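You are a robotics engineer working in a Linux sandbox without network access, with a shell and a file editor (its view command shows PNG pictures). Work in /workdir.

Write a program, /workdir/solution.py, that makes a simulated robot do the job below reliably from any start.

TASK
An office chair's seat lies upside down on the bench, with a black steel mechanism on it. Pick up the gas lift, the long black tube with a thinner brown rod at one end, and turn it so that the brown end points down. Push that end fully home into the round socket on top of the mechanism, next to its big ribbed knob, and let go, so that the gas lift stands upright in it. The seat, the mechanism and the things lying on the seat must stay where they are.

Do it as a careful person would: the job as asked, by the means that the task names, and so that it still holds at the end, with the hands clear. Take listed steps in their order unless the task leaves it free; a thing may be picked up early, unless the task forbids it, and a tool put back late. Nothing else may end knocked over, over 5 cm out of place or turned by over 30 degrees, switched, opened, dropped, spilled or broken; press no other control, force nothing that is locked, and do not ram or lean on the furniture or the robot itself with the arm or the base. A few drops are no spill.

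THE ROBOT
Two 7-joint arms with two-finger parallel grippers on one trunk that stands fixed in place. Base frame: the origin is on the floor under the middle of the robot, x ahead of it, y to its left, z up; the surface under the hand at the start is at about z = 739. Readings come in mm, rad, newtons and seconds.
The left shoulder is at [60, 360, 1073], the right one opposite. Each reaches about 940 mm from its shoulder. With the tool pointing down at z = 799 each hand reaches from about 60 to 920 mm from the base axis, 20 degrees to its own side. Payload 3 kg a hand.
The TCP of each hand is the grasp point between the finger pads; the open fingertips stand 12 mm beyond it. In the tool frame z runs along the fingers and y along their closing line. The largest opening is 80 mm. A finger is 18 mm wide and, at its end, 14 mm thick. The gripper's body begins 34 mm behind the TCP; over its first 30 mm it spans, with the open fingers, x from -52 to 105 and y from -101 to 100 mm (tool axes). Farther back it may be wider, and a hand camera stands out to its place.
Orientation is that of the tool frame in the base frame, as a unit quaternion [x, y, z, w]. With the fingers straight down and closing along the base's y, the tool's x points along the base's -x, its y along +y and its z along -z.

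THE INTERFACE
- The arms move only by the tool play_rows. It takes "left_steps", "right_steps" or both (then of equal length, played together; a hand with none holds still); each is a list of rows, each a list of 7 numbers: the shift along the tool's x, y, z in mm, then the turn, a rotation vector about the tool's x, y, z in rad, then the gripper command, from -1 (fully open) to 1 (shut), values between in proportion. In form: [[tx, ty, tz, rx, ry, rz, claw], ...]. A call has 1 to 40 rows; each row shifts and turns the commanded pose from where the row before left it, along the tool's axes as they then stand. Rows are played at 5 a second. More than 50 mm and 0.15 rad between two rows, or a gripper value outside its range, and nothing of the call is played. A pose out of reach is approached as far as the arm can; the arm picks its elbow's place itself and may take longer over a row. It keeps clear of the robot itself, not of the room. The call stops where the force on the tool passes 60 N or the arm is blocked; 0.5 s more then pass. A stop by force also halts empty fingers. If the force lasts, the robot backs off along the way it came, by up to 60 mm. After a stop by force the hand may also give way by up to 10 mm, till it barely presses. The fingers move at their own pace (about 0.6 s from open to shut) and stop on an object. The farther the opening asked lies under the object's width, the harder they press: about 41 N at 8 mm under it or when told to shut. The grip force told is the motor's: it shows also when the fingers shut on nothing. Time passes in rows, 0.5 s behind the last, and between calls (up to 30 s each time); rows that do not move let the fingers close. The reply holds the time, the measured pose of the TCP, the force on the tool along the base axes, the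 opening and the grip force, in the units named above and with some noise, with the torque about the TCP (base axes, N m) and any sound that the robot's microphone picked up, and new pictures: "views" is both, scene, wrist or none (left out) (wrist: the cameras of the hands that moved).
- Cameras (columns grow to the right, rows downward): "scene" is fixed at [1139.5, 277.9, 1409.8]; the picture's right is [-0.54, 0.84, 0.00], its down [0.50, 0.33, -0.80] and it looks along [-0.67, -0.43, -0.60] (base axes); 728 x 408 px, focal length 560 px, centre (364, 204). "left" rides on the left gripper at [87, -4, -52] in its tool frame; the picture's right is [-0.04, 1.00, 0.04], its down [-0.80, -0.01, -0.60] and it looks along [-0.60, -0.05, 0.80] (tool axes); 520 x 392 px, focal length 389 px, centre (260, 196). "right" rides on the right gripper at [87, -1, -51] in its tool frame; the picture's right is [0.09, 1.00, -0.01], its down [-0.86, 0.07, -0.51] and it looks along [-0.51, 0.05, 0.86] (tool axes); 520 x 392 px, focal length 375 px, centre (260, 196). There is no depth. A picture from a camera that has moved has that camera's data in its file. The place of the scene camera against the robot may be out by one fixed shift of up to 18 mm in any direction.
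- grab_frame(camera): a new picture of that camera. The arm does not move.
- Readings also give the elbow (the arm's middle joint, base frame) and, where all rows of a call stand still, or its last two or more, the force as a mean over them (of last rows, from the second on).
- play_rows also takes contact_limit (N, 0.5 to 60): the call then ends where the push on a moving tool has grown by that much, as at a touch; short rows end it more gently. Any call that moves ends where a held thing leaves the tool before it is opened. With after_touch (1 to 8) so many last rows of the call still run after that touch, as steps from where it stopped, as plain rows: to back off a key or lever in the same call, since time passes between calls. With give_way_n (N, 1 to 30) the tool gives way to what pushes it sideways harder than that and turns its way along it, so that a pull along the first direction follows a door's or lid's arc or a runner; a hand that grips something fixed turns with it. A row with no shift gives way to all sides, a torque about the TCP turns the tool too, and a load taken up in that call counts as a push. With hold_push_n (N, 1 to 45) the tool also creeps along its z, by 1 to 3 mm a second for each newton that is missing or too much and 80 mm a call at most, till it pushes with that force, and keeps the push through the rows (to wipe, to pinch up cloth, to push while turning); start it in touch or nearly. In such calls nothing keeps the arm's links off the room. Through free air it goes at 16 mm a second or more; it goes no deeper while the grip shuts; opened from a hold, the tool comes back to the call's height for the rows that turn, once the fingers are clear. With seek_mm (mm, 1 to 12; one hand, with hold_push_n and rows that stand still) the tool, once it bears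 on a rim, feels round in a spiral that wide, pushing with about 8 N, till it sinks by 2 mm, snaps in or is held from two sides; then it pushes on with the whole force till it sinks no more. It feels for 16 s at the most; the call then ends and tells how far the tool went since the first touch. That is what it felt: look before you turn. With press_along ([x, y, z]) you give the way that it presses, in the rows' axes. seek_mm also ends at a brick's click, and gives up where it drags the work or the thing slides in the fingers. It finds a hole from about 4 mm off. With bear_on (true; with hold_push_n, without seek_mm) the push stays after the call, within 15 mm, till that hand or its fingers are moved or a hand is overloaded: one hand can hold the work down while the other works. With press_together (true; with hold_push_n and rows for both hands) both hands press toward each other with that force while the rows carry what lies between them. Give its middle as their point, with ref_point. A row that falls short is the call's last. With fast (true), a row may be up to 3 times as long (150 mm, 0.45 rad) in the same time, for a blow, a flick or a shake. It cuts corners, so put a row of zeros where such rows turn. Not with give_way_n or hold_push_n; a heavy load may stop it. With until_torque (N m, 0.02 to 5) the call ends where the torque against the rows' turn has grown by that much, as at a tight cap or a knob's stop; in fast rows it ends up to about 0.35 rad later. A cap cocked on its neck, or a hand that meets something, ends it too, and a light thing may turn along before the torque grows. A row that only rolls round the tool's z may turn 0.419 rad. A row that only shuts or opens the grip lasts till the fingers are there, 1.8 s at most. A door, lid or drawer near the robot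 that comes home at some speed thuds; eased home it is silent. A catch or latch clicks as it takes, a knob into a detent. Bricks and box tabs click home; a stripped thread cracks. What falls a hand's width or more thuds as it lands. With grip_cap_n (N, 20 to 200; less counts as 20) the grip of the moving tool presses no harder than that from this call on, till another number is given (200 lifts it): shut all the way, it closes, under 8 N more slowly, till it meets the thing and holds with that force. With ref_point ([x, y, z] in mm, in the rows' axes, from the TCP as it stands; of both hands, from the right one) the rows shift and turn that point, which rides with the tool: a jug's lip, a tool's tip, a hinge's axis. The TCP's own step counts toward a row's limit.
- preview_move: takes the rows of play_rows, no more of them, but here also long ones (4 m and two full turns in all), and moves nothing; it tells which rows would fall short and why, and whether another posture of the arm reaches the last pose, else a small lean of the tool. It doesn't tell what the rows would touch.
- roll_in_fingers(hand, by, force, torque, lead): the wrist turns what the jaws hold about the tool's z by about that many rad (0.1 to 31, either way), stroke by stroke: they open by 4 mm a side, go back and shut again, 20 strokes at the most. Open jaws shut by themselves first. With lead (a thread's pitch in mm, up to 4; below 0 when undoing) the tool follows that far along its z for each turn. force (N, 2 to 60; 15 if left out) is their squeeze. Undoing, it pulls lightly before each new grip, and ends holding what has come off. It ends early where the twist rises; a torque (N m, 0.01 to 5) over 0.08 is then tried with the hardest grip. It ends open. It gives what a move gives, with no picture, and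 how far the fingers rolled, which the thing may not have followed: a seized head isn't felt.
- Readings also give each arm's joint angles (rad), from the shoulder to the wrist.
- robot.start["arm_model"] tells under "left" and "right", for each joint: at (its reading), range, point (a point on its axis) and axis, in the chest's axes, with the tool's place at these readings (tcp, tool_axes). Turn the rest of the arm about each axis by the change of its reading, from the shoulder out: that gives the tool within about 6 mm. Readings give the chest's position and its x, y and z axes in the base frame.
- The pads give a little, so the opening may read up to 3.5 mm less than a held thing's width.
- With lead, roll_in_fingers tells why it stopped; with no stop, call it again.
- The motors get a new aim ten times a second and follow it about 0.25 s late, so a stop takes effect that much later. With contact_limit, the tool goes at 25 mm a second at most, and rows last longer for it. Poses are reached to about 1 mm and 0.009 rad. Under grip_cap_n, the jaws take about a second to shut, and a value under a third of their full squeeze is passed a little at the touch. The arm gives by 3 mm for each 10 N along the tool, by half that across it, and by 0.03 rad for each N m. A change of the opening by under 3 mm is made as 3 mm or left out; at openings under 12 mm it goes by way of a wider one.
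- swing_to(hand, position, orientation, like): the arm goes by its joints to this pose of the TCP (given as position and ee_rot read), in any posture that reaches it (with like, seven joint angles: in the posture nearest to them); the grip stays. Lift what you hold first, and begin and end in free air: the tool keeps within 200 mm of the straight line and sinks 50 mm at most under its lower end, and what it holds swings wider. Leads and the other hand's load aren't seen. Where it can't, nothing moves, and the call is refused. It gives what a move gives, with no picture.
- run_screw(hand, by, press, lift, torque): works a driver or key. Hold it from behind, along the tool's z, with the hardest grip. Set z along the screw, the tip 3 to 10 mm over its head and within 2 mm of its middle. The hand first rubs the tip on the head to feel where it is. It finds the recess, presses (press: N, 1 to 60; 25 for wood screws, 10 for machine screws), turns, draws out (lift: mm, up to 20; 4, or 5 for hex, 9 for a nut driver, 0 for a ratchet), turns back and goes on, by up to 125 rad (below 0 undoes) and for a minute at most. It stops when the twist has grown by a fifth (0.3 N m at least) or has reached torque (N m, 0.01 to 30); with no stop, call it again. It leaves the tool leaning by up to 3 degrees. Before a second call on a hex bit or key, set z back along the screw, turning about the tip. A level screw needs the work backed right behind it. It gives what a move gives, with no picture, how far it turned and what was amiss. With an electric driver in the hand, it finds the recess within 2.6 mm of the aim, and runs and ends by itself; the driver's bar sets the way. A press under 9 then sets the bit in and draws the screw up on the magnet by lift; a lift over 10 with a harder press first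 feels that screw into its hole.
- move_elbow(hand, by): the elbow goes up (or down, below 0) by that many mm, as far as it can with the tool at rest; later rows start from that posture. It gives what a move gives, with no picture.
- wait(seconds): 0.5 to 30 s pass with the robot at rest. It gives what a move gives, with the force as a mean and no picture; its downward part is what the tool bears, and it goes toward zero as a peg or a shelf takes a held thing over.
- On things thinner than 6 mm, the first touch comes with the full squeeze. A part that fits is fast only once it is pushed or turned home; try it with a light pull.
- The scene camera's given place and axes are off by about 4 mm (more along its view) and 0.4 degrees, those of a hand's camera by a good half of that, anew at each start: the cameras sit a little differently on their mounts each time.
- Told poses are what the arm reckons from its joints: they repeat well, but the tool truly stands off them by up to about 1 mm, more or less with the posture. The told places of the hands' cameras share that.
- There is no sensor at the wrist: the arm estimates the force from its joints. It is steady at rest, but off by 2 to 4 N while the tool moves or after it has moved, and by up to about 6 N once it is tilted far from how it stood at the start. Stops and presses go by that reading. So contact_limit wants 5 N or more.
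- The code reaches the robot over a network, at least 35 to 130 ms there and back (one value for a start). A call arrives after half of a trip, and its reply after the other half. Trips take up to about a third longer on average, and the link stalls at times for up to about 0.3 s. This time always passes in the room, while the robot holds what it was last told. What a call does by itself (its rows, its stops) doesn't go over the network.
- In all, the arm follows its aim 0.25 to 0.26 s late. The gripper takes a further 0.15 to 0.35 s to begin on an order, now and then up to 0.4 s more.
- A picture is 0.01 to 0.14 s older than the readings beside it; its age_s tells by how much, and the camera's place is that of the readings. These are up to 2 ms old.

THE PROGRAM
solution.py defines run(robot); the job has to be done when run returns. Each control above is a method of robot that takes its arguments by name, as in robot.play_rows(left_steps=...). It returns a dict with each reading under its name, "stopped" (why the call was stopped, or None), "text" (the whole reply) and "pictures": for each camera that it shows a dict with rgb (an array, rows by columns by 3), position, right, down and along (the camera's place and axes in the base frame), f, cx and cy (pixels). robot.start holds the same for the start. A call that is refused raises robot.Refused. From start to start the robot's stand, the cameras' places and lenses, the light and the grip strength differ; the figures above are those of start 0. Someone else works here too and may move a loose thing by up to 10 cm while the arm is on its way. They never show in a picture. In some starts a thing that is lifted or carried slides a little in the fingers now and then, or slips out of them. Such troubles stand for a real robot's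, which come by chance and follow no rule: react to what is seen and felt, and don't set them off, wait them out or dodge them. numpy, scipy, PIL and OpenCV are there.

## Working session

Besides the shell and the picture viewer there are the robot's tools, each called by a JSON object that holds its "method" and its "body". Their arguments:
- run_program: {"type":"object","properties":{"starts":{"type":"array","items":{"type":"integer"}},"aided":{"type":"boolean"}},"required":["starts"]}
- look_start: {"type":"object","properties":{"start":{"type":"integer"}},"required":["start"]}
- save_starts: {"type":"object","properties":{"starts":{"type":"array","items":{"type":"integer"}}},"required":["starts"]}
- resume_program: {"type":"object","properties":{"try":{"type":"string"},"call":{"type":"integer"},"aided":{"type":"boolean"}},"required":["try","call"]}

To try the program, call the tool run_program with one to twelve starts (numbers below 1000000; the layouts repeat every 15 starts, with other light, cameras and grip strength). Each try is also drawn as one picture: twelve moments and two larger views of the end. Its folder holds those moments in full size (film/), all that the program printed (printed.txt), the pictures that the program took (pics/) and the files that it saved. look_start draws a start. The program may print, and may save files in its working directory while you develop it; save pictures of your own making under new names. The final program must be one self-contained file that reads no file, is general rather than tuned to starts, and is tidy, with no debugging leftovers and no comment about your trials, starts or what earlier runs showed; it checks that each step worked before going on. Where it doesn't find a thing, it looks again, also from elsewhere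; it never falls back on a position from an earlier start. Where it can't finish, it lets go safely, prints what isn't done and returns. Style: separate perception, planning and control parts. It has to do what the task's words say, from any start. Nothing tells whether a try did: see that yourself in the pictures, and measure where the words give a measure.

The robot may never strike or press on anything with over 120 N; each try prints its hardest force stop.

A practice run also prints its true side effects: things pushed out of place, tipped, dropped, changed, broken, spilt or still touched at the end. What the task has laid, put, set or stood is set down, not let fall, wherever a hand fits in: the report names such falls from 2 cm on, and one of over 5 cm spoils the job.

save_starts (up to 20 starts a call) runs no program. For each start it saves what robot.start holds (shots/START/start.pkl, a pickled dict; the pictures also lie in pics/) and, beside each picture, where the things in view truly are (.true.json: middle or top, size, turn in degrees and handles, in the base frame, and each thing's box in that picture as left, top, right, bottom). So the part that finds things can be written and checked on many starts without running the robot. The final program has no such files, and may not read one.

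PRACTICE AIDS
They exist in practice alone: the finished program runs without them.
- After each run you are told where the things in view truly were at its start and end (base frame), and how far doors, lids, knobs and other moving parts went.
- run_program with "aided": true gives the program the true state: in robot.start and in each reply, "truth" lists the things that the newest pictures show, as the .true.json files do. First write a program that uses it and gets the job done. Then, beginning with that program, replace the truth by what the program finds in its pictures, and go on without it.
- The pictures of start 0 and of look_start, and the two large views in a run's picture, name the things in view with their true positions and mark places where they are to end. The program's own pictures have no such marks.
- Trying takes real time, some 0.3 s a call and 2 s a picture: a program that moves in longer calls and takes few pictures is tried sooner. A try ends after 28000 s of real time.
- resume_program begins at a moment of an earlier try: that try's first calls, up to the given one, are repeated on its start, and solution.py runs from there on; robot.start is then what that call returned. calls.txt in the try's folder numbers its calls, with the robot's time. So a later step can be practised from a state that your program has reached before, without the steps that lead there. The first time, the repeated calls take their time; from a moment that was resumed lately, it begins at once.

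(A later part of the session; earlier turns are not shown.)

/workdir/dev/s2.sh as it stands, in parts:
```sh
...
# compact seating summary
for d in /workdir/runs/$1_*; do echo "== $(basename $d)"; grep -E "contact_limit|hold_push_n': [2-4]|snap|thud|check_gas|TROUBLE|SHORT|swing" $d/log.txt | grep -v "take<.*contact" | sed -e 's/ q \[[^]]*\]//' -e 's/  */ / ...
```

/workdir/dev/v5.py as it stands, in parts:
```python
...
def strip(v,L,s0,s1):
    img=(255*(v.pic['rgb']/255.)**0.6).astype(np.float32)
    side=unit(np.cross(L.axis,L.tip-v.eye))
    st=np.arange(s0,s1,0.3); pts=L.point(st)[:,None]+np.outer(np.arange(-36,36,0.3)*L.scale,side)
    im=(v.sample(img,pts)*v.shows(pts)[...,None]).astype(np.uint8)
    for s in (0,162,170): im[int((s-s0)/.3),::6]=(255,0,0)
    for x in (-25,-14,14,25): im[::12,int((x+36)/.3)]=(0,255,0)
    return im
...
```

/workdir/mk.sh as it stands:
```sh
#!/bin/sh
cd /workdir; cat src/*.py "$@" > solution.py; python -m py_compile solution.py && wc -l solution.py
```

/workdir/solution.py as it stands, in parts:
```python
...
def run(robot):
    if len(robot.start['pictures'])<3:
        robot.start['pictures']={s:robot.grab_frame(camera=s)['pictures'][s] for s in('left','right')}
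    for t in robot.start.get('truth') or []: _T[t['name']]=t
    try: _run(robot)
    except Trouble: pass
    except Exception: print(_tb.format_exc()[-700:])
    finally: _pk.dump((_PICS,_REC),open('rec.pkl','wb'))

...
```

```bash
cd /workdir && cat src/b_perception.py
```

```text
# ======================================================================================================
# Perception
# ======================================================================================================

class View:
    """A picture with its camera, and maps of it that don't depend on exposure or colour cast."""

    def __init__(self, picture):
        axes = np.column_stack([picture[name] for name in ("right", "down", "along")])
        self.pose = Pose(np.array(picture["position"], float), Rotation.from_matrix(axes).as_matrix())
        self.pivot = self.eye
        self.focal = picture["f"]
        self.centre = np.array([picture["cx"], picture["cy"]]) - 0.5
        rgb = np.asarray(picture["rgb"], np.float32)
        self.size = np.array(rgb.shape[1::-1])
        grey = cv2.GaussianBlur(rgb.mean(axis=2), (0, 0), 0.7)
        self.grey = grey / max(float(np.median(grey)), 1.0)
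        tint = -np.diff(np.log(cv2.GaussianBlur(rgb, (0, 0), 1.1) + 8.0), axis=2)
        tint -= np.median(tint, axis=(0, 1))
        self.brown = np.clip(cv2.GaussianBlur(tint, (0, 0), 0.8).min(axis=2) / 0.1, 0.0, 1.0)
        self.shades = np.dstack([2.0 * np.sqrt(self.grey), tint]).astype(np.float32)

    def pinned(self, seen, place):
        """This view, shifted so that what it shows at one point lies at a place. Near there it is exact."""
        view = copy(self)
        view.pose, view.pivot = self.pose.shifted(place - seen), place
        return view

    @property
    def eye(self):
        return self.pose.position

    def depth(self, points):
        return (points - self.eye) @ self.pose.axes[:, 2]

    def pixels_per_mm(self, points):
        return self.focal / np.maximum(self.depth(points), 20.0)

    def project(self, points):
        return self.centre + ((points - self.eye) @ self.pose.axes[:, :2]) * self.pixels_per_mm(points)[..., None]

    def shows(self, points, border=3):
        pixels = self.project(points)
        return (self.depth(points) > 20.0) & np.all((pixels > border) & (pixels < self.size - border), axis=-1)

    def rays(self, pixels):
        return unit((pixels - self.centre) / self.focal @ self.pose.axes[:, :2].T + self.pose.axes[:, 2])

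    def sample(self, image, points):
        """Values of one of this view's maps at an array of points in space."""
        pixels = self.project(points).reshape(len(points), -1, 2).astype(np.float32)
        values = cv2.remap(image, pixels, None, cv2.INTER_LINEAR, borderMode=cv2.BORDER_REPLICATE)
        return values.reshape(points.shape[:-1] + image.shape[2:])

    def error_at(self, point):
        """How far off, across its line of sight, this view may place a point."""
        return 0.1 + 0.005 * norm(point - self.pivot)


@dataclass(frozen=True)
class Sighting:
    """What one view tells of a shape: linear equations in its values, and how well it matched (0 to 1)."""
    equations: list
    support: float


def solve(equations):
    """Least squares over equations (coefficients, value, error)."""
    coefficients, values, errors = (np.array(column, float) for column in zip(*equations))
    return np.linalg.lstsq(coefficients / errors[:, None], values / errors, rcond=None)[0]


def refine(shape, views, reaches, **spread):
    """Fit a shape to the views, searching within each reach (mm) in turn. Gives it and its supports."""
    prior = shape.prior(**spread)
    for reach in reaches:
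        sightings = [shape.sighting(view, reach) for view in views]
        shape = shape.from_values(solve(prior + [e for s in sightings if s.support > shape.SEEN for e in s.equations]))
    return shape, np.array([sighting.support for sighting in sightings])


@dataclass(frozen=True)
class GasLift:
    """Its six values are the tip and the axis times the scale."""
    tip: np.ndarray
    axis: np.ndarray
    scale: float = 1.0

    SEEN = 0.3      # the least support of a sighting that counts
    PIECE = 14.0    # the length over which edges are averaged
    EDGE = 0.005    # the change of shade, per pixel, of a faint edge

    @staticmethod
    def from_values(values):
        return GasLift(values[:3], unit(values[3:]), float(np.clip(norm(values[3:]), 0.75, 1.3)))

    def point(self, station):
        return self.tip + np.multiply.outer(np.asarray(station) * self.scale, self.axis)

    def radius(self, station):
        return np.interp(station, *PROFILE) * self.scale

    def station(self, point):
        return float((point - self.tip) @ self.axis) / self.scale

    def tilt(self):
        return angle_between(self.axis, UP)

    def placed(self, pose):
        return GasLift(pose.place(self.tip), pose.axes @ self.axis, self.scale)

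    def gap(self, other):
        """The largest distance between like points of two gas lifts."""
        return float(norm(self.point([0.0, LENGTH]) - other.point([0.0, LENGTH])).max())

    @staticmethod
    def on_plane(station, normal, point, error):
        return np.r_[normal, station * normal], normal @ point, error

    def prior(self, station=BAND, shift=30.0, slide=30.0, turn=0.2, rescale=0.06):
        """Equations that keep a fit near this gas lift: its point at one station, its axis and its scale."""
        ways = axes_from(self.axis, np.eye(3)[np.argmin(np.abs(self.axis))]).T
        places = [self.on_plane(station, way, self.point(station), e) for way, e in zip(ways, (shift, shift, slide))]
        spans = [(np.r_[0.0 * way, way], way @ self.axis * self.scale, e) for way, e in zip(ways, (turn, turn, rescale))]
        return places + spans

    def facing(self, view):
        """The distance from the axis to the eye, the direction to it, and the direction across both."""
        to_eye = across(view.eye - self.tip, self.axis)
        return max(norm(to_eye), 2.0 * TUBE_RADIUS), unit(to_eye), np.cross(self.axis, unit(to_eye))

    def visible_pieces(self, view):
        """The stations of the pieces whose both flanks a view shows, and their apparent half widths."""
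        distance, _, side = self.facing(view)
        hidden = max(self.station(view.eye) - ROD_END, 0.0) / distance * TUBE_RADIUS
        stations = np.r_[np.arange(10.0, ROD_END - 10.0 - hidden, self.PIECE), np.arange(BAND + 20.0, LENGTH - 10.0, self.PIECE)]
        widths = self.radius(stations) / np.sqrt(1.0 - (self.radius(stations) / distance) ** 2)
        shown = view.shows(self.point(stations) + np.multiply.outer([widths, -widths], side)).all(axis=0)
        return stations[shown], widths[shown]

    def piece_evidence(self, view, station, widths, shifts):
        """For each trial width and sideways shift of a piece: how well it has two flanks, and a brown middle.

        Only sharp edges in pairs count, because a highlight is stronger than either flank."""
        offsets = np.arange(shifts[0] - 2.0 * widths[-1], shifts[-1] + 2.0 * widths[-1], shifts[1] - shifts[0])
        strip = self.point(station + self.PIECE * np.linspace(-0.5, 0.5, 12))[:, None] + np.outer(offsets, self.facing(view)[2])
        pixel = 1.0 / view.pixels_per_mm(self.point(station))
        slope = norm(np.gradient(view.sample(view.shades, strip).mean(axis=0), offsets, axis=0)) * pixel
        around = np.interp(offsets + max(1.5 * pixel, 1.0) * np.array([[-1.0], [1.0]]), offsets, slope).mean(axis=0)
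        sharp = np.maximum(slope - around, 1e-5)
        left, right = (np.interp(shifts + sign * widths[:, None], offsets, sharp) for sign in (-1.0, 1.0))
        flanks = 1.0 / (1.0 + self.EDGE / left + self.EDGE / right)
        if station > ROD_END:
            return flanks, 0.0 * shifts
        brown = view.sample(view.brown, strip).mean(axis=0)
        inside, left, right = (np.interp(shifts + widths.mean() * np.array(at)[:, None], offsets, brown).mean(axis=0)
                               for at in ((-0.7, -0.35, 0.0, 0.35, 0.7), (-1.7, -1.3), (1.3, 1.7)))
        return flanks, inside - np.maximum(left, right)

    def sighting(self, view, reach):
        """Try every straight course within reach (mm) to either side, at several widths."""
        stations, widths = self.visible_pieces(view)
        if len(stations) < 4:
            return Sighting([], 0.0)
        shifts = np.linspace(-reach, reach, 41 + 2 * int(reach))
        factors = np.linspace(0.9, 1.1, 17)
        flanks, brown = map(np.array, zip(*(self.piece_evidence(view, station, width * factors, shifts)
                                            for station, width in zip(stations, widths))))
        share = (stations - stations[0]) / (stations[-1] - stations[0])
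        first, last = np.indices((len(shifts), len(shifts))).reshape(2, -1)
        courses = np.rint(np.outer(1.0 - share, first) + np.outer(share, last)).astype(int)
        totals = sum(score[:, course] for score, course in zip(flanks + brown[:, None], courses))
        factor, best = np.unravel_index(np.argmax(totals), totals.shape)
        pieces, course = np.arange(len(stations)), courses[:, best]

        support = flanks[pieces, factor, course].mean()
        on_rod = stations < 0.75 * ROD_END
        if on_rod.sum() > 2:
            support = np.sqrt(support * max(brown[pieces, course][on_rod].mean(), 0.0))

        distance, near, side = self.facing(view)
        ends = self.point(stations[[0, -1]]) + np.outer(shifts[course[[0, -1]]], side)
        normal, axis = unit(np.cross(*(ends - view.eye))), unit(ends[1] - ends[0])
        sideways = [self.on_plane(s, normal, view.eye, view.error_at(end)) for s, end in zip(stations[[0, -1]], ends)]
        by_width = (np.r_[near, stations.mean() * near + distance / factors[factor] / self.scale * self.axis],
                    near @ view.eye, distance * (0.02 + 0.08 / view.pixels_per_mm(ends).max()))
        seen = GasLift(ends[0] - axis * stations[0] * self.scale, axis, self.scale)
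        return Sighting(sideways + [by_width] + seen.landmarks(view, 2.0 * reach + 6.0), float(support))

    def landmarks(self, view, reach):
        """Equations from where, along the axis, a view shows the rod's brown tip and the tube's brown band."""
        _, near, side = self.facing(view)
        shifts = np.arange(-reach - 15.0, reach + 15.0, 0.5)
        equations = []
        for station, arc, pattern in ((0.0, 0.6, ((-6, -1), (-2, -1), (2, 1), (6, 1))),
                                      (BAND, 1.2, ((-11, -1), (-1, 1), (1, 1), (9, -1)))):
            turns = np.linspace(-arc, arc, 13)
            spokes = (np.outer(np.cos(turns), near) + np.outer(np.sin(turns), side)) * self.radius(station)
            arcs = self.point(station + shifts)[:, None] + spokes
            brown = view.sample(view.brown, arcs).mean(axis=1)
            match = sum(sign * np.interp(shifts + at, shifts, brown) for at, sign in pattern) / 2.0
            match = np.convolve(match, np.ones(9) / 9.0, "same") * (np.abs(shifts) < reach)
            mark = arcs[np.argmax(match), len(turns) // 2]
            if match.max() > 0.2 and view.shows(mark, border=10):
                equations.append(self.on_plane(station, unit(np.cross(side, mark - view.eye)),
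                                               view.eye - near * self.radius(station), 2.0 + view.error_at(mark)))
        return equations


def best_ring(view, middle, radii, reach, step, dark_inside):
    """The level ring that best follows edges, with its centre reach[0] to reach[1] mm from middle.

    Gives its centre, its radius and how well it matched (0 to 1)."""
    def plane(extent):
        offsets = step * np.arange(-np.ceil(extent / step) - 2, np.ceil(extent / step) + 3)
        return offsets + 1j * offsets[:, None]

    def place(spots):
        return middle + np.stack([spots.real, spots.imag, 0.0 * spots.real], axis=-1)

    spots, spokes = plane(reach[1] + radii.max()), plane(radii.max())
    pixel = 1.0 / view.pixels_per_mm(middle)
    patch = cv2.GaussianBlur(view.sample(view.grey, place(spots)), (0, 0), 0.5 * pixel / step)
    slope = (np.gradient(patch, axis=1) + 1j * np.gradient(patch, axis=0)) * pixel / step
    order = 1 if dark_inside else 2
    field = np.exp(1j * order * np.angle(slope)) * np.abs(slope) / (np.abs(slope) + 0.03)
    allowed = (np.abs(spots) >= reach[0]) & (np.abs(spots) <= reach[1])
    matches = []
    for radius in radii:
        weight = np.exp(-((np.abs(spokes) - radius) / step) ** 2)
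        ring = np.exp(1j * order * np.angle(spokes)) * weight / weight.sum()
        matches.append(allowed * sum(cv2.filter2D(part(field).astype(np.float32), -1, part(ring).astype(np.float32))
                                     for part in (np.real, np.imag)))
    size, row, column = np.unravel_index(np.argmax(matches), np.shape(matches))
    return place(spots[row, column]), radii[size], float(matches[size][row, column])


@dataclass(frozen=True)
class Socket:
    """Its four values are the middle of the mouth and the scale."""
    mouth: np.ndarray
    scale: float = 1.0

    SEEN = 0.45     # the least support of a sighting that counts
    BLUR = 0.6      # by so many pixels the dark mouth looks smaller than it is

    @staticmethod
    def from_values(values):
        return Socket(values[:3], float(np.clip(values[3], 0.75, 1.3)))

    def prior(self, shift=30.0, rise=30.0, rescale=0.06):
        return list(zip(np.eye(4), np.r_[self.mouth, self.scale], (shift, shift, rise, rescale)))

    def sighting(self, view, reach):
        if not view.shows(self.mouth, border=10):
            return Sighting([], 0.0)
        blur = self.BLUR / view.pixels_per_mm(self.mouth)
        radii = SOCKET_RADIUS * self.scale * np.linspace(0.88, 1.12, 9) - blur
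        mouth, radius, support = best_ring(view, self.mouth, radii, (0.0, reach), 0.3 + 0.02 * reach, True)
        ray, distance = unit(mouth - view.eye), norm(mouth - view.eye)
        equations = [(np.r_[way, 0.0], way @ mouth, view.error_at(mouth)) for way in axes_from(ray, [1.0, 0.0, 1.0]).T[:2]]
        range_error = distance * (0.02 + 0.03 / view.pixels_per_mm(mouth))
        by_size = np.r_[ray, -distance * SOCKET_RADIUS / (radius + blur)], ray @ view.eye, range_error
        return Sighting(equations + [by_size], support)

    def knob_sightings(self, views):
        """The middle of the knob's round top, from each view that shows it next to this socket."""
        radii = KNOB_RADIUS * self.scale * np.linspace(0.9, 1.1, 5)
        reach = KNOB_DISTANCE * self.scale * np.array([0.85, 1.15])
        rings = [best_ring(view, self.mouth + UP * KNOB_RIM * self.scale, radii, reach, 1.4, False)
                 for view in views if view.shows(self.mouth)]
        return [middle for middle, _, support in rings if support > 0.55]

    def may_have_moved_to(self, place):
        return norm(across(place - self.mouth)) < 150.0 and abs(place[2] - self.mouth[2]) < 35.0

    def depth_of(self, lift):
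        """How far the rod's tip is under the mouth, as a share of the socket's depth."""
        return (self.mouth[2] - lift.tip[2]) / (SOCKET_DEPTH * lift.scale)

    def bears(self, lift):
        """Whether the gas lift stands upright on this socket. How deep is not asked: a hidden tip can't be placed."""
        return norm(across(lift.tip - self.mouth)) < SOCKET_RADIUS and lift.tilt() < UPRIGHT_TILT and self.depth_of(lift) > -0.5


def brown_streaks(view):
    """Rays to the two ends of each longish brown patch."""
    mask = cv2.morphologyEx((view.brown > 0.55).astype(np.uint8), cv2.MORPH_CLOSE, np.ones((3, 3)))
    count, labels, stats, _ = cv2.connectedComponentsWithStats(cv2.morphologyEx(mask, cv2.MORPH_OPEN, np.ones((5, 5))))
    streaks = []
    for label in 1 + np.argsort(-stats[1:count, cv2.CC_STAT_AREA])[:14]:
        pixels = np.argwhere(labels == label)[:, ::-1].astype(float)
        middle = pixels.mean(axis=0)
        variances, directions = np.linalg.eigh(np.cov(pixels.T))
        if len(pixels) > 80 and variances[1] > 2.5 * variances[0]:
            ends = np.percentile((pixels - middle) @ directions[:, 1], [3, 97])
            streaks.append(view.rays(middle + np.outer(ends, directions[:, 1])))
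    return streaks


def streak_in_space(eyes, streaks):
    """The two ends of a streak seen from several eyes, or None if the sightings don't agree."""
    ends = []
    for end in (0, 1):
        planes = unit([np.cross(*streak) for streak in streaks])
        cuts = np.cross(planes, [streak[end] for streak in streaks])
        normals = np.vstack([planes, 0.12 * cuts])
        levels = np.sum(normals * np.vstack([eyes, eyes]), axis=1)
        point = np.linalg.lstsq(normals, levels, rcond=None)[0]
        ranges = [(point - eye) @ streak[end] for eye, streak in zip(eyes, streaks)]
        if norm(normals @ point - levels) > 6.0 or min(ranges) < 80.0 or max(ranges) > 1400.0:
            return None
        ends.append(point)
    return ends


def colour_match(lift, views):
    """How much browner the views are along a gas lift's rod than along its tube."""
    rod, tube = lift.point(np.linspace((10.0, BAND + 20.0), (ROD_END - 10.0, LENGTH - 20.0), 12).T)
    return sum(sign * np.mean(view.sample(view.brown, part) * view.shows(part))
               for view in views for part, sign in ((rod, 1.0), (tube, -1.0)))


def gas_lift_guesses(views):
    """Gas lifts along the brown streaks that two views agree on, the likeliest and no two alike."""
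    guesses = []
    for (first, streaks_a), (second, streaks_b) in combinations([(v, brown_streaks(v)) for v in views], 2):
        if norm(first.eye - second.eye) < 60.0:
            continue
        for a, b, order in product(streaks_a, streaks_b, (1, -1)):
            ends = streak_in_space([first.eye, second.eye], [a, b[::order]])
            if ends and 60.0 < norm(ends[1] - ends[0]) < 230.0:
                guesses += [GasLift(tip, unit(other - tip)) for tip, other in (ends, ends[::-1])]

    distinct = []
    for guess in sorted(guesses, key=lambda lift: -colour_match(lift, views)):
        if len(distinct) < 16 and all(guess.gap(other) > 40.0 for other in distinct):
            distinct.append(guess)
    return distinct


def find_gas_lift(views, least_support):
    """The best match for the gas lift in any pose, if at least two views show it that well; else None."""
    def fit(guess):
        lift, supports = refine(guess, views, (20.0, 12.0, 8.0))
        pieces = np.array([len(lift.visible_pieces(view)[0]) for view in views])
        return (0.85 < lift.scale < 1.17) * supports ** 4 @ pieces, np.sum((supports > least_support) & (pieces > 7)), lift

    def best(fits):
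        return max(fits, key=lambda entry: entry[0], default=(0.0, 0, None))

    score, good_views, lift = first = best(map(fit, gas_lift_guesses(views)))
    if score:
        end_for_end = GasLift(lift.point(ROD_END), -lift.axis)
        score, good_views, lift = best([first, fit(end_for_end)])
    return lift if score and good_views > 1 else None


def dark_mouths(view):
    """Dark patches that look like a level circle, each as the way from the eye to a mouth of scale 1."""
    found = []
    for level in (0.22, 0.3, 0.4, 0.55, 0.15):
        contours, _ = cv2.findContours((view.grey < level).astype(np.uint8), cv2.RETR_LIST, cv2.CHAIN_APPROX_NONE)
        for contour in contours:
            if not 25.0 < -cv2.contourArea(contour, oriented=True) < 6000.0:
                continue
            rays = view.rays(contour[:, 0].astype(float))
            if rays[:, 2].max() > -0.25:
                continue
            flat = rays[:, :2] / -rays[:, 2:]
            middle = np.linalg.lstsq(np.c_[2.0 * flat, np.ones(len(flat))], np.sum(flat ** 2, axis=1), rcond=None)[0][:2]
            radii = norm(flat - middle) + 0.5 / (view.focal * -rays[:, 2])
            way = np.r_[middle, -1.0] * SOCKET_RADIUS / radii.mean()
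            if radii.std() < 0.1 * radii.mean() and norm(way) < 1500.0 \
                    and all(angle_between(way, other) > 0.01 for other in found):
                sizes = SOCKET_RADIUS * np.linspace(0.8, 1.4, 13)
                mouth, radius, support = best_ring(view, view.eye + way, sizes, (0.0, 4.0), 0.7, True)
                if support > Socket.SEEN:
                    found.append((mouth - view.eye) * SOCKET_RADIUS / (radius + Socket.BLUR / view.pixels_per_mm(mouth)))
    return found


def find_socket(views, known):
    """The socket next to its knob, from at least two views, or None. If it is known already, it must be near there."""
    tried, best, best_score = [], None, 0.0
    for (first, mouths_a), (second, mouths_b) in combinations([(v, dark_mouths(v)) for v in views], 2):
        for a, b in product(mouths_a, mouths_b):
            scales = np.linalg.lstsq(np.column_stack([a, -b]), second.eye - first.eye, rcond=None)[0]
            mouth = first.eye + a * scales[0]
            if norm(second.eye + b * scales[1] - mouth) > 12.0 or np.abs(scales - 1.0).max() > 0.25 \
                    or angle_between(a, b) < 0.12 or any(norm(mouth - other) < 20.0 for other in tried) \
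                    or (known and not known.may_have_moved_to(mouth)):
                continue
            tried.append(mouth)
            socket, supports = refine(Socket(mouth, float(scales.mean())), views, (14.0, 8.0))
            score, good_views = np.sum(supports ** 4), [view for view, support in zip(views, supports) if support > 0.6]
            if score > best_score and len(socket.knob_sightings(good_views)) > 1:
                best, best_score = socket, score
    return best


def find_knob(socket, views):
    """The middle of the knob's top, from the views in which the socket was found."""
    return np.median(socket.knob_sightings(views), axis=0)


def follow_gas_lift(lift, station, view):
    """The gas lift corrected by one more view, or None if that view doesn't show it about there."""
    free, supports = refine(lift, [view], (16.0, 8.0), station=station, turn=0.03, rescale=0.01)
    allowed = 9.0 + 0.03 * norm(view.eye - lift.point(station))
    band = free.point(BAND) + free.radius(BAND) * free.facing(view)[1]
    marks = len(free.landmarks(view, 15.0))
    shown = supports[0] + 0.05 * marks > 0.6 and (marks or not view.shows(band, border=35))
    if not shown or norm(across(free.point(station) - lift.point(station))) > allowed:
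        return None
    return refine(lift, [view], (16.0, 6.0), station=station, shift=4.0, slide=5.0, turn=0.02, rescale=0.015)[0]


def between_pads(lift, tool, width):
    """The gas lift in the frame of a tool that has shut on it: the pads centre it and measure its scale."""
    seen, in_plane = lift.placed(tool.inverse()), np.array([1.0, 0.0, 1.0])
    station, axis = lift.station(tool.position), unit(seen.axis * in_plane)
    scale = float(lift.scale * (width + PAD_GIVE) / (2.0 * lift.radius(station)))
    return GasLift(seen.point(station) * in_plane - station * scale * axis, axis, scale)


def locate_held(lift, station, views):
    """The gas lift that was held at a station, but may have slid down or swung in the fingers since."""
    def fit(guess, pivot, shift):
        return refine(guess, views, (25.0, 10.0, 4.0), station=pivot, shift=shift, rescale=0.005)

    slides = np.arange(0.0, LENGTH - station + 25.0, 50.0)
    best, supports = max((fit(GasLift(lift.point(-slide), lift.axis, lift.scale), station + slide, 3.0) for slide in slides),
                         key=lambda entry: entry[1].sum())
    if np.sum(supports > 0.55) > 1:
        return best
    found = find_gas_lift(views, 0.57)
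    if found is None:
        raise Trouble("the gas lift is not to be seen in the hand")
    return fit(GasLift(found.tip, found.axis, lift.scale), BAND, 30.0)[0]


def locate_together(socket, lift, station, views):
    """The socket, and the gas lift that is held at a station, as the same views show them.

    Each view is pinned to the socket first, so that the camera's error cancels between the two."""
    socket, supports = refine(socket, views, (16.0, 8.0), shift=10.0, rise=3.0, rescale=0.05)
    if supports.min() < 0.6:
        socket = find_socket(views, socket)
    if socket is None:
        raise Trouble("the socket is not to be seen")
    views = [view.pinned(refine(socket, [view], (8.0, 2.0), rise=0.01)[0].mouth, socket.mouth) for view in views]
    return socket, locate_held(lift, station, views)


def check_gas_lift(lift, views):
    """The gas lift as the views show it very near the given one, or None."""
    lift, supports = refine(lift, views, (12.0, 5.0), station=0.0, shift=3.0, slide=5.0, rescale=0.005)
    return lift if supports.min() > 0.5 else None
```

```bash
cd /workdir && dev/T 042_start139 "find_gas|locate_held|TROUBLE|swing|thud|snap|STOP|stopped|SHORT|raise_upright play|take<|carry" 200 | head -40
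```

```text
!! TROUBLE resumed
5 clear_empty_hands r [ 682.7 -223.1 815.6] F [-0.8 3. 0.3] w 63.7 SHORT
!! TROUBLE the arm fell short of its goal
 >> find lift [809.87 -57.71 660.5 ] ax [-54.12 -18.83 0.15] k 0.969 err tip [ 9.12 -0.45 -3.5 ] s260 [-1.21 -3.08 -2.82] k 1.044
43 take<pick r [ 629.8 -118.5 664.5] F [-0.8 0.9 0.2] w 46.0 
45 raise_upright r [ 630.7 -118.8 681.3] F [2.6 1.4 3.7] w 43.9 
46 raise_upright r [ 795.3 -105.1 956.1] F [-1.1 1.2 -8.9] w 43.0 
 >> find lift [811.3 -66.57 773.66] ax [-1.69 -6.14 56.94] k 0.949 err tip [ 3.83 0.54 -2.35] s260 [ 3.66 -0.23 3.24] k 1.023
 >> locate_held lift [810.63 -66.27 774.45] ax [-1.32 -6.45 56.92] k 0.940 err tip [ 3.16 0.84 -1.56] s260 [ 4.65 -0.99 1.41] k 1.013
61 carry<carry r C [768.3 -92.5 960.5] F [-1.1 1.8 -0.8] w 12.9 thud LEFT 7
!! TROUBLE the gas lift slipped out of the fingers
 >> find lift [ 748.76 -168.98 694.09] ax [15.54 54.22 10.11] k 0.952 err tip [ 5.11 -6.1 -2.57] s260 [ 19.22 0.32 -17.63] k 1.026
102 take<pick r [782.8 1.4 732.9] F [-0.5 0.8 -1.8] w 46.2 
104 raise_upright r [782. 1.3 747.9] F [ 0.5 1.1 -10.7] w 46.2 
105 raise_upright r [ 737.5 -177.1 957.9] F [-1. 2. -8.8] w 45.3 thud 
 >> locate_held lift [ 746.21 -166.21 689.6 ] ax [-1.57 -2.19 57.24] k 0.945 err tip [ 3.22 3.31 -2.97] s260 [2.22 1.09 1.4 ] k 1.019
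118 raise_upright r [ 737.2 -177.6 973.2] F [-2.1 2.4 -8.7] w 45.3 
119 raise_upright r [ 737.3 -178.2 1041.8] F [ 0. -1.1 -8.9] w 45.3 
 >> locate_held lift [ 746.28 -166.59 773.24] ax [-1.54 -2.22 57.24] k 0.945 err tip [ 3.29 2.43 -2.33] s260 [2.41 1.51 2.1 ] k 1.019
134 carry<carry r C [ 697.3 -127.5 1042.9] F [-2.4 2.1 1.1] w 45.3 thud STOP 10
!! TROUBLE the gas lift slipped out of the fingers
 >> find None
 >> find lift [ 573.98 -371.42 -7.25] ax [-54.68 -17.06 1.5 ] k 0.973 err tip [-160.24 -259.19 -660.04] s260 [-184.47 -268.79 -734.91] k 1.049
199 choose_grip<pick swing r [ 429.6 -359.4 1253.1] F [-1.4 0.6 -1.3] w 64.9 
201 choose_grip<pick swing r [ 430. -359.7 1253.2] F [ 0.2 2.4 -1.2] w 64.9 
203 choose_grip<pick swing r [ 430. -360. 1252.5] F [0.6 0.1 0. ] w 64.9 
205 choose_grip<pick swing r [ 430.1 -360.1 1253.4] F [ 0.6 0. -0.5] w 64.9 
207 choose_grip<pick swing r [ 429.7 -359.8 1252.3] F [-1.3 0.3 0.3] w 64.9 
216 choose_grip<pick swing l [ 430.2 359.8 1252.7] F [-1.9 -1.1 0.5] w 80.0 
218 choose_grip<pick swing l [ 430.1 360.2 1253.2] F [-1.8 -0.9 -1.2] w 80.0 
220 choose_grip<pick swing l [ 429.8 359.8 1253.2] F [-1.8 -0.8 1.3] w 80.0 
222 choose_grip<pick swing l [ 430.1 359.8 1253. ] F [-1.8 0.1 0.9] w 80.0 
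224 choose_grip<pick swing l [ 429.5 360.3 1252.5] F [-0.7 0. 1.7] w 80.0 
!! TROUBLE no hand reaches the gas lift
 >> find None
 >> find lift [ 573.31 -369.76 -5.38] ax [-54.74 -16.27 4.74] k 0.986 err tip [-160.91 -257.52 -658.17] s260 [-188.39 -264.54 -718.44] k 1.062
276 choose_grip<pick swing r [ 430.3 -359.4 1252.8] F [ 0.2 0.7 -1.3] w 64.9 
278 choose_grip<pick swing r [ 430.3 -359.6 1252.5] F [ 0.8 0.9 -1.5] w 64.9 
280 choose_grip<pick swing r [ 430.4 -359.9 1252.5] F [-0.5 1. 0.9] w 64.9 
282 choose_grip<pick swing r [ 429.6 -360. 1253. ] F [ 0.6 -0.5 -1.8] w 64.9 
```

View /workdir/runs/042_start139/film.png

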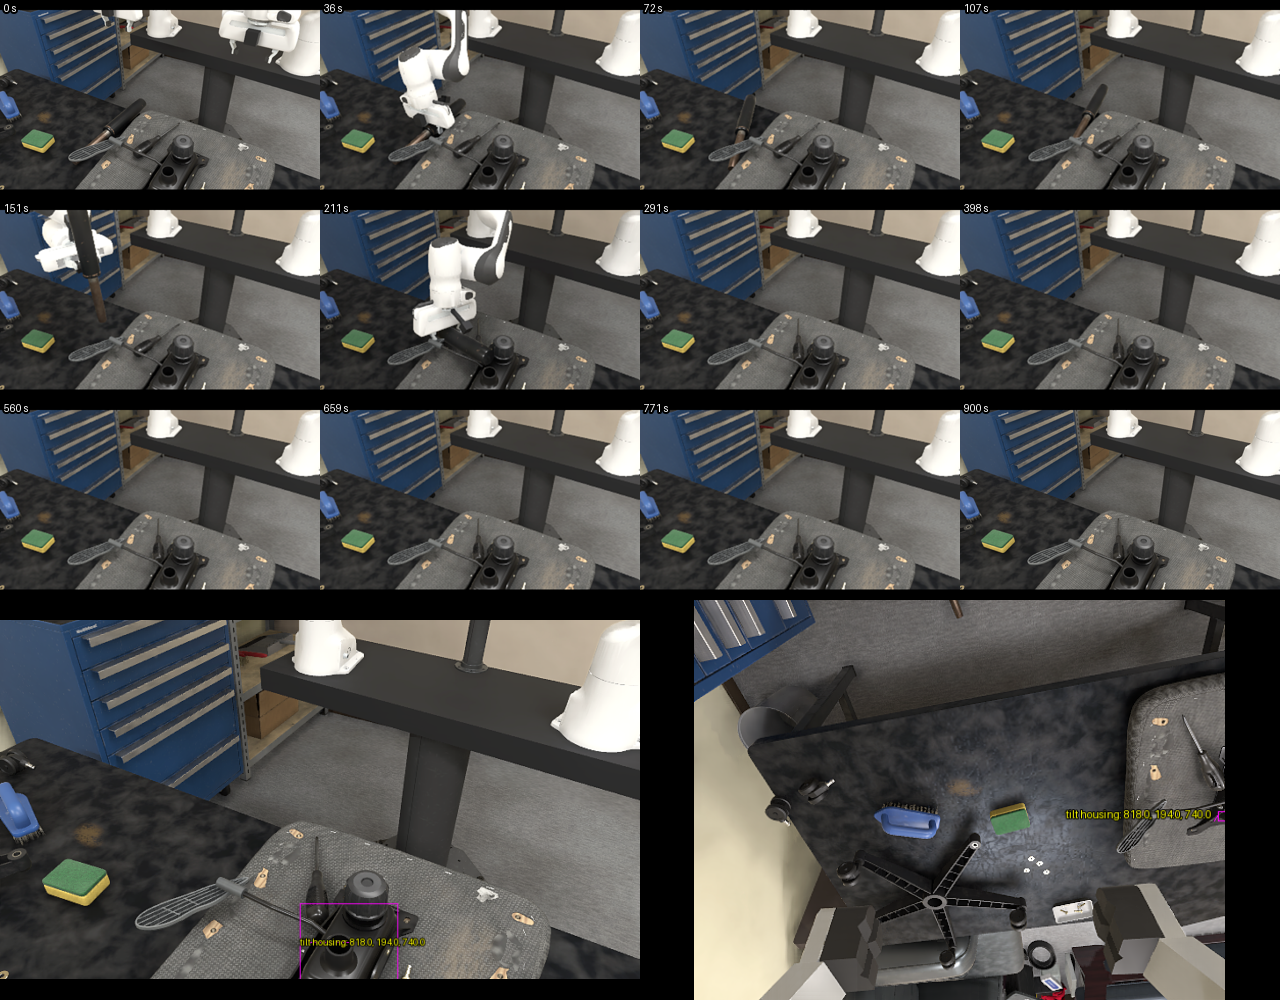

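```bash
cd /workdir && ls runs | wc -l && cat > dev/slipstat.py <<'E'
import glob,re,os,sys
lo=int(sys.argv[1]) if len(sys.argv)>1 else 0
for d in sorted(glob.glob('runs/*')):
    if int(os.path.basename(d)[:3])<lo or not os.path.exists(d+'/log.txt'): continue
    src=open(d+'/solution.py').read()
    hook='H' if src.split("open('rec.pkl','wb'))")[-1].strip() else ' '
    ev=[]
    for l in open(d+'/log.txt'):
        m=re.match(r'(\d+) t ([\d.]+) (\S+) ',l)
        if m and ('thud' in l or 'left the tool' in l or ('stopped' in l and m[3].startswith('carry'))):
            p=re.search(r'\[([^\]]*)\] F',l)[1].split(); w=re.search(r' w ([\d.]+)',l)[1]
            ev.append(f"{m[3].split('<')[0][:7]}({float(p[0]):.0f},{float(p[1]):.0f},{float(p[2]):.0f} w{float(w):.0f})")
        elif 'slipped' in l: ev.append('LOST')
    pr=open(d+'/printed.txt').read()
    if ev: print(os.path.basename(d).replace('start',''),hook,' '.join(ev),'OK' if 'Done' in pr else 'FAIL')
E
python dev/slipstat.py 25
```

```text
125
027_10   raise_u(692,-177,696 w35) LOST raise_u(691,-185,697 w36) LOST raise_u(693,-202,947 w0) LOST raise_u(663,-301,694 w0) LOST OK
027_13   raise_u(632,-265,729 w37) LOST FAIL
027_14   raise_u(761,-297,1324 w21) LOST OK
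030_13   raise_u(632,-235,897 w25) LOST bring_t(809,70,1086 w45) OK
031_0 H raise_u(777,-311,1318 w17) LOST bring_t(802,-254,1320 w0) LOST bring_t(840,-114,1314 w52) LOST OK
031_12 H bring_t(772,28,1171 w50) OK
031_2 H raise_u(626,-175,919 w4) LOST bring_t(810,-17,1107 w2) LOST OK
031_9 H bring_t(783,-24,1332 w56) LOST OK
032_103   raise_u(577,-285,868 w0) LOST raise_u(581,-292,789 w0) LOST OK
032_105   bring_t(839,-86,1323 w51) LOST OK
032_107   raise_u(632,-174,718 w14) LOST bring_t(829,-9,1070 w47) OK
033_100   raise_u(689,-182,1004 w0) LOST OK
033_101   raise_u(645,-81,802 w0) LOST carry(688,50,1106 w46) OK
033_107   carry(684,-131,1068 w47) LOST OK
033_111   raise_u(609,-205,900 w17) LOST OK
033_112   raise_u(591,-165,1073 w24) LOST clear_e(591,-164,1073 w0) FAIL
034_101   raise_u(650,-63,730 w0) LOST carry(691,50,1105 w46) carry(838,158,1109 w36) LOST OK
034_112   carry(807,30,1138 w47) carry(808,30,1177 w0) LOST clear_e(430,360,1254 w80) OK
035_104 H carry(761,-206,1283 w0) LOST clear_e(430,360,1253 w80) FAIL
035_110 H carry(733,-198,1290 w57) LOST FAIL
035_117 H carry(774,-79,1135 w56) LOST FAIL
035_118 H carry(781,-203,1127 w56) carry(780,-203,1167 w0) LOST FAIL
036_116   raise_u(784,-108,1216 w39) LOST OK
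037_121   raise_u(673,-128,849 w0) LOST OK
037_124   raise_u(910,-110,1004 w2) LOST FAIL
037_126   raise_u(624,-186,774 w0) LOST raise_u(613,-167,749 w2) LOST carry(834,-35,1027 w47) OK
037_130   carry(722,-18,1227 w53) OK
037_139   raise_u(742,-112,740 w0) LOST raise_u(746,-100,754 w0) LOST OK
037_147   carry(759,72,1132 w53) OK
038_121   raise_u(637,-122,784 w0) LOST carry(788,101,1072 w48) OK
038_124   raise_u(730,-110,707 w0) LOST carry(860,103,1033 w46) OK
038_126   raise_u(626,-187,776 w6) LOST OK
038_139   raise_u(782,-114,814 w0) LOST FAIL
039_139   carry(877,84,1019 w46) OK
040_145   raise_u(714,-166,768 w0) LOST raise_u(725,-195,785 w0) LOST raise_u(685,-171,759 w0) LOST carry(862,-4,1017 w46) OK
040_146   raise_u(662,-66,761 w0) LOST check_h(425,106,1249 w80) carry(790,147,1025 w45) OK
040_151   raise_u(635,-126,866 w0) LOST OK
040_154   carry(854,98,1033 w46) OK
040_156   raise_u(613,-185,750 w23) LOST raise_u(624,-181,767 w0) LOST raise_u(630,-179,780 w0) LOST carry(788,-38,1006 w48) OK
040_160   carry(867,5,1011 w45) OK
040_161   raise_u(666,-67,763 w8) LOST carry(755,107,1021 w46) OK
040_162   raise_u(689,-137,900 w0) LOST carry(817,-220,1048 w51) LOST FAIL
041_139   raise_u(759,-113,782 w0) LOST raise_u(662,-203,805 w0) LOST FAIL
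041_145   carry(774,-8,1008 w45) OK
042_139 H carry(768,-92,960 w13) LOST raise_u(738,-177,958 w45) carry(697,-128,1043 w45) check_h(420,88,1242 w80) LOST FAIL
```

```bash
cd /workdir && for r in 040_start162 040_start156 040_start160; do echo == $r; grep -B6 -A16 -E "carry.*thud" runs/$r/log.txt | sed -e 's/ q \[[^]]*\]//' -e 's/  */ /g' | grep -v "look" | cut -c1-210; done; cat dev/slip2.py
```

```text
== 040_start162
94 t 101.8 check_hold<raise_upright play_ l [ 398.7 324.9 1280.8] F [ 1.8 -0.4 -1.2] w 80.0 
97 t 104.4 check_hold<raise_upright play_ l [ 430.7 359.5 1254.2] F [ 0.4 0.6 -1.4] w 80.0 
 >> locate_held lift [ 856.51 -272.9 829.31] ax [-7.13 -7.87 56.31] k 1.025
99 preview carry<bring_to_socket right hand would fall short: row 2, 3 (row 2: the arm is stretched; short by 47.0 mm and 0.14 rad; another posture of the arm reaches the last pose)
100 t 109.5 carry<carry play_ r {'contact_limit': 8.0} [ 817.4 -220.4 1047.7] F [1.2 2. 1.4] w 50.8 thud stopped in row 10 (right hand): the force on the tool changed by as much as was asked; the commanded pose
101 t 111.3 carry<carry play_ r [ 817.1 -220.1 1087.5] F [-0.1 1.1 3. ] w 0.0 
!! TROUBLE the gas lift slipped out of the fingers
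102 t 112.9 clear_empty_hands wait r [ 817.1 -220.2 1087.6] F [-0.2 1. 2.9] w 0.0 
104 t 114.0 clear_empty_hands play_ l [ 430.3 359.8 1253.1] F [ 0.6 0.2 -1. ] w 80.0 
105 t 115.7 clear_empty_hands play_ r [ 817.2 -220.3 1087.5] F [-0.1 1. 2.9] w 67.6 
106 t 117.9 clear_empty_hands play_ r [ 787.5 -272.3 1090.1] F [-0.4 2.6 2.5] w 67.6 
107 t 119.7 clear_empty_hands play_ r [ 702.6 -419.7 1096.5] F [0.9 1.5 2.1] w 67.6 
109 t 124.3 clear_empty_hands play_ r [ 430.3 -361.5 1253.3] F [ 0.4 0.9 -0.4] w 67.6 
110 t 125.3 step_back<survey play_ r [ 430.3 -361.3 1253.5] F [ 0.1 0.7 -0.5] w 67.6 
111 t 126.2 step_back<survey play_ l [ 429.2 359.7 1253. ] F [ 0.9 0.4 -0.2] w 80.0 
113 t 128.3 survey play_ r [ 435.8 -131.9 1242.5] F [ 0.1 -0.1 -1.1] w 67.6 
116 t 130.2 survey play_ r [ 489. -227.2 1321.8] F [-0.9 0.6 0.4] w 67.6 
119 t 132.0 survey play_ r [ 418.2 -338.2 1254.6] F [0.2 0. 1.2] w 67.6 
== 040_start156
375 t 439.8 check_hold<raise_upright play_ l [ 391.9 322.1 1265.5] F [ 0.3 -3.5 -0.6] w 80.0 
378 t 442.4 check_hold<raise_upright play_ l [ 430.1 360.4 1253. ] F [-0.8 -1.6 1.8] w 80.0 
 >> locate_held lift [ 805.28 -199.13 797.1 ] ax [-2.03 1.59 57.24] k 0.943
380 preview carry<bring_to_socket right hand would fall short: row 1 (row 1: joint 1 at its end (1 is at the shoulder); short by 7.0 mm and 0.017 rad; another posture of the arm reaches the last pose)
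381 t 450.6 carry<carry play_ r {'contact_limit': 8.0} [ 788.3 -38. 1006.3] F [-0.9 -0.1 -0.8] w 48.3 thud stopped in row 18 (right hand): the force on the tool changed by as much as was asked; the commanded po
382 t 452.4 carry<carry play_ r [ 788.2 -37.9 1044.2] F [ 0.8 0.1 -9.9] w 46.4 
384 t 454.6 check_hold<carry play_ l [ 421. 101.2 1251.9] F [ 0.1 -0.8 0.8] w 80.0 
387 t 456.5 check_hold<carry play_ l [ 473.3 212.2 1333.9] F [-0.8 -1.4 -1.2] w 80.0 
390 t 458.3 check_hold<carry play_ l [ 402.6 330.2 1263.1] F [-0.5 -1.9 0.4] w 80.0 
393 t 460.5 check_hold<carry play_ l [ 430.6 361.5 1252.5] F [-2. -2.5 -1.1] w 80.0 
 >> locate_held lift [789.7 -30.99 765.44] ax [ 0.29 -0.12 57.3 ] k 0.943
395 t 462.2 raise_upright<carry play_ r [ 788.7 -38.4 1059.4] F [ -0.4 -1.8 -10.3] w 46.4 
396 t 463.3 raise_upright<carry play_ r [ 789. -38. 1074.9] F [ -0.3 2.1 -10.6] w 46.4 
398 t 465.4 check_hold<raise_upright play_ l [ 418.5 101.5 1246.4] F [-0.5 -0.7 0.3] w 80.0 
401 t 467.2 check_hold<raise_upright play_ l [ 471.7 214.1 1328.1] F [-1.9 -1.5 0.8] w 80.0 
404 t 469.0 check_hold<raise_upright play_ l [ 401.5 332.3 1257.4] F [-0.6 -1.2 1. ] w 80.0 
== 040_start160

# dev: loosen the fingers for a moment while the tip is over the lever's paddle
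_play=Hand.play; _once=[1]
def _p(self,rows,**o):
    if _once and 'contact_limit' in o and len(rows)>25 and self.holds_tube():
        _once.pop(); rows=[list(r) for r in rows]
        for r in rows[7:8]: r[6]=1-2*(float(self.reading('grip_width'))+5)/80
    return _play(self,rows,**o)
Hand.play=_p
```

```bash
cd /workdir && ./mk.sh dev/wrap.py
```

```text
1340 solution.py
```

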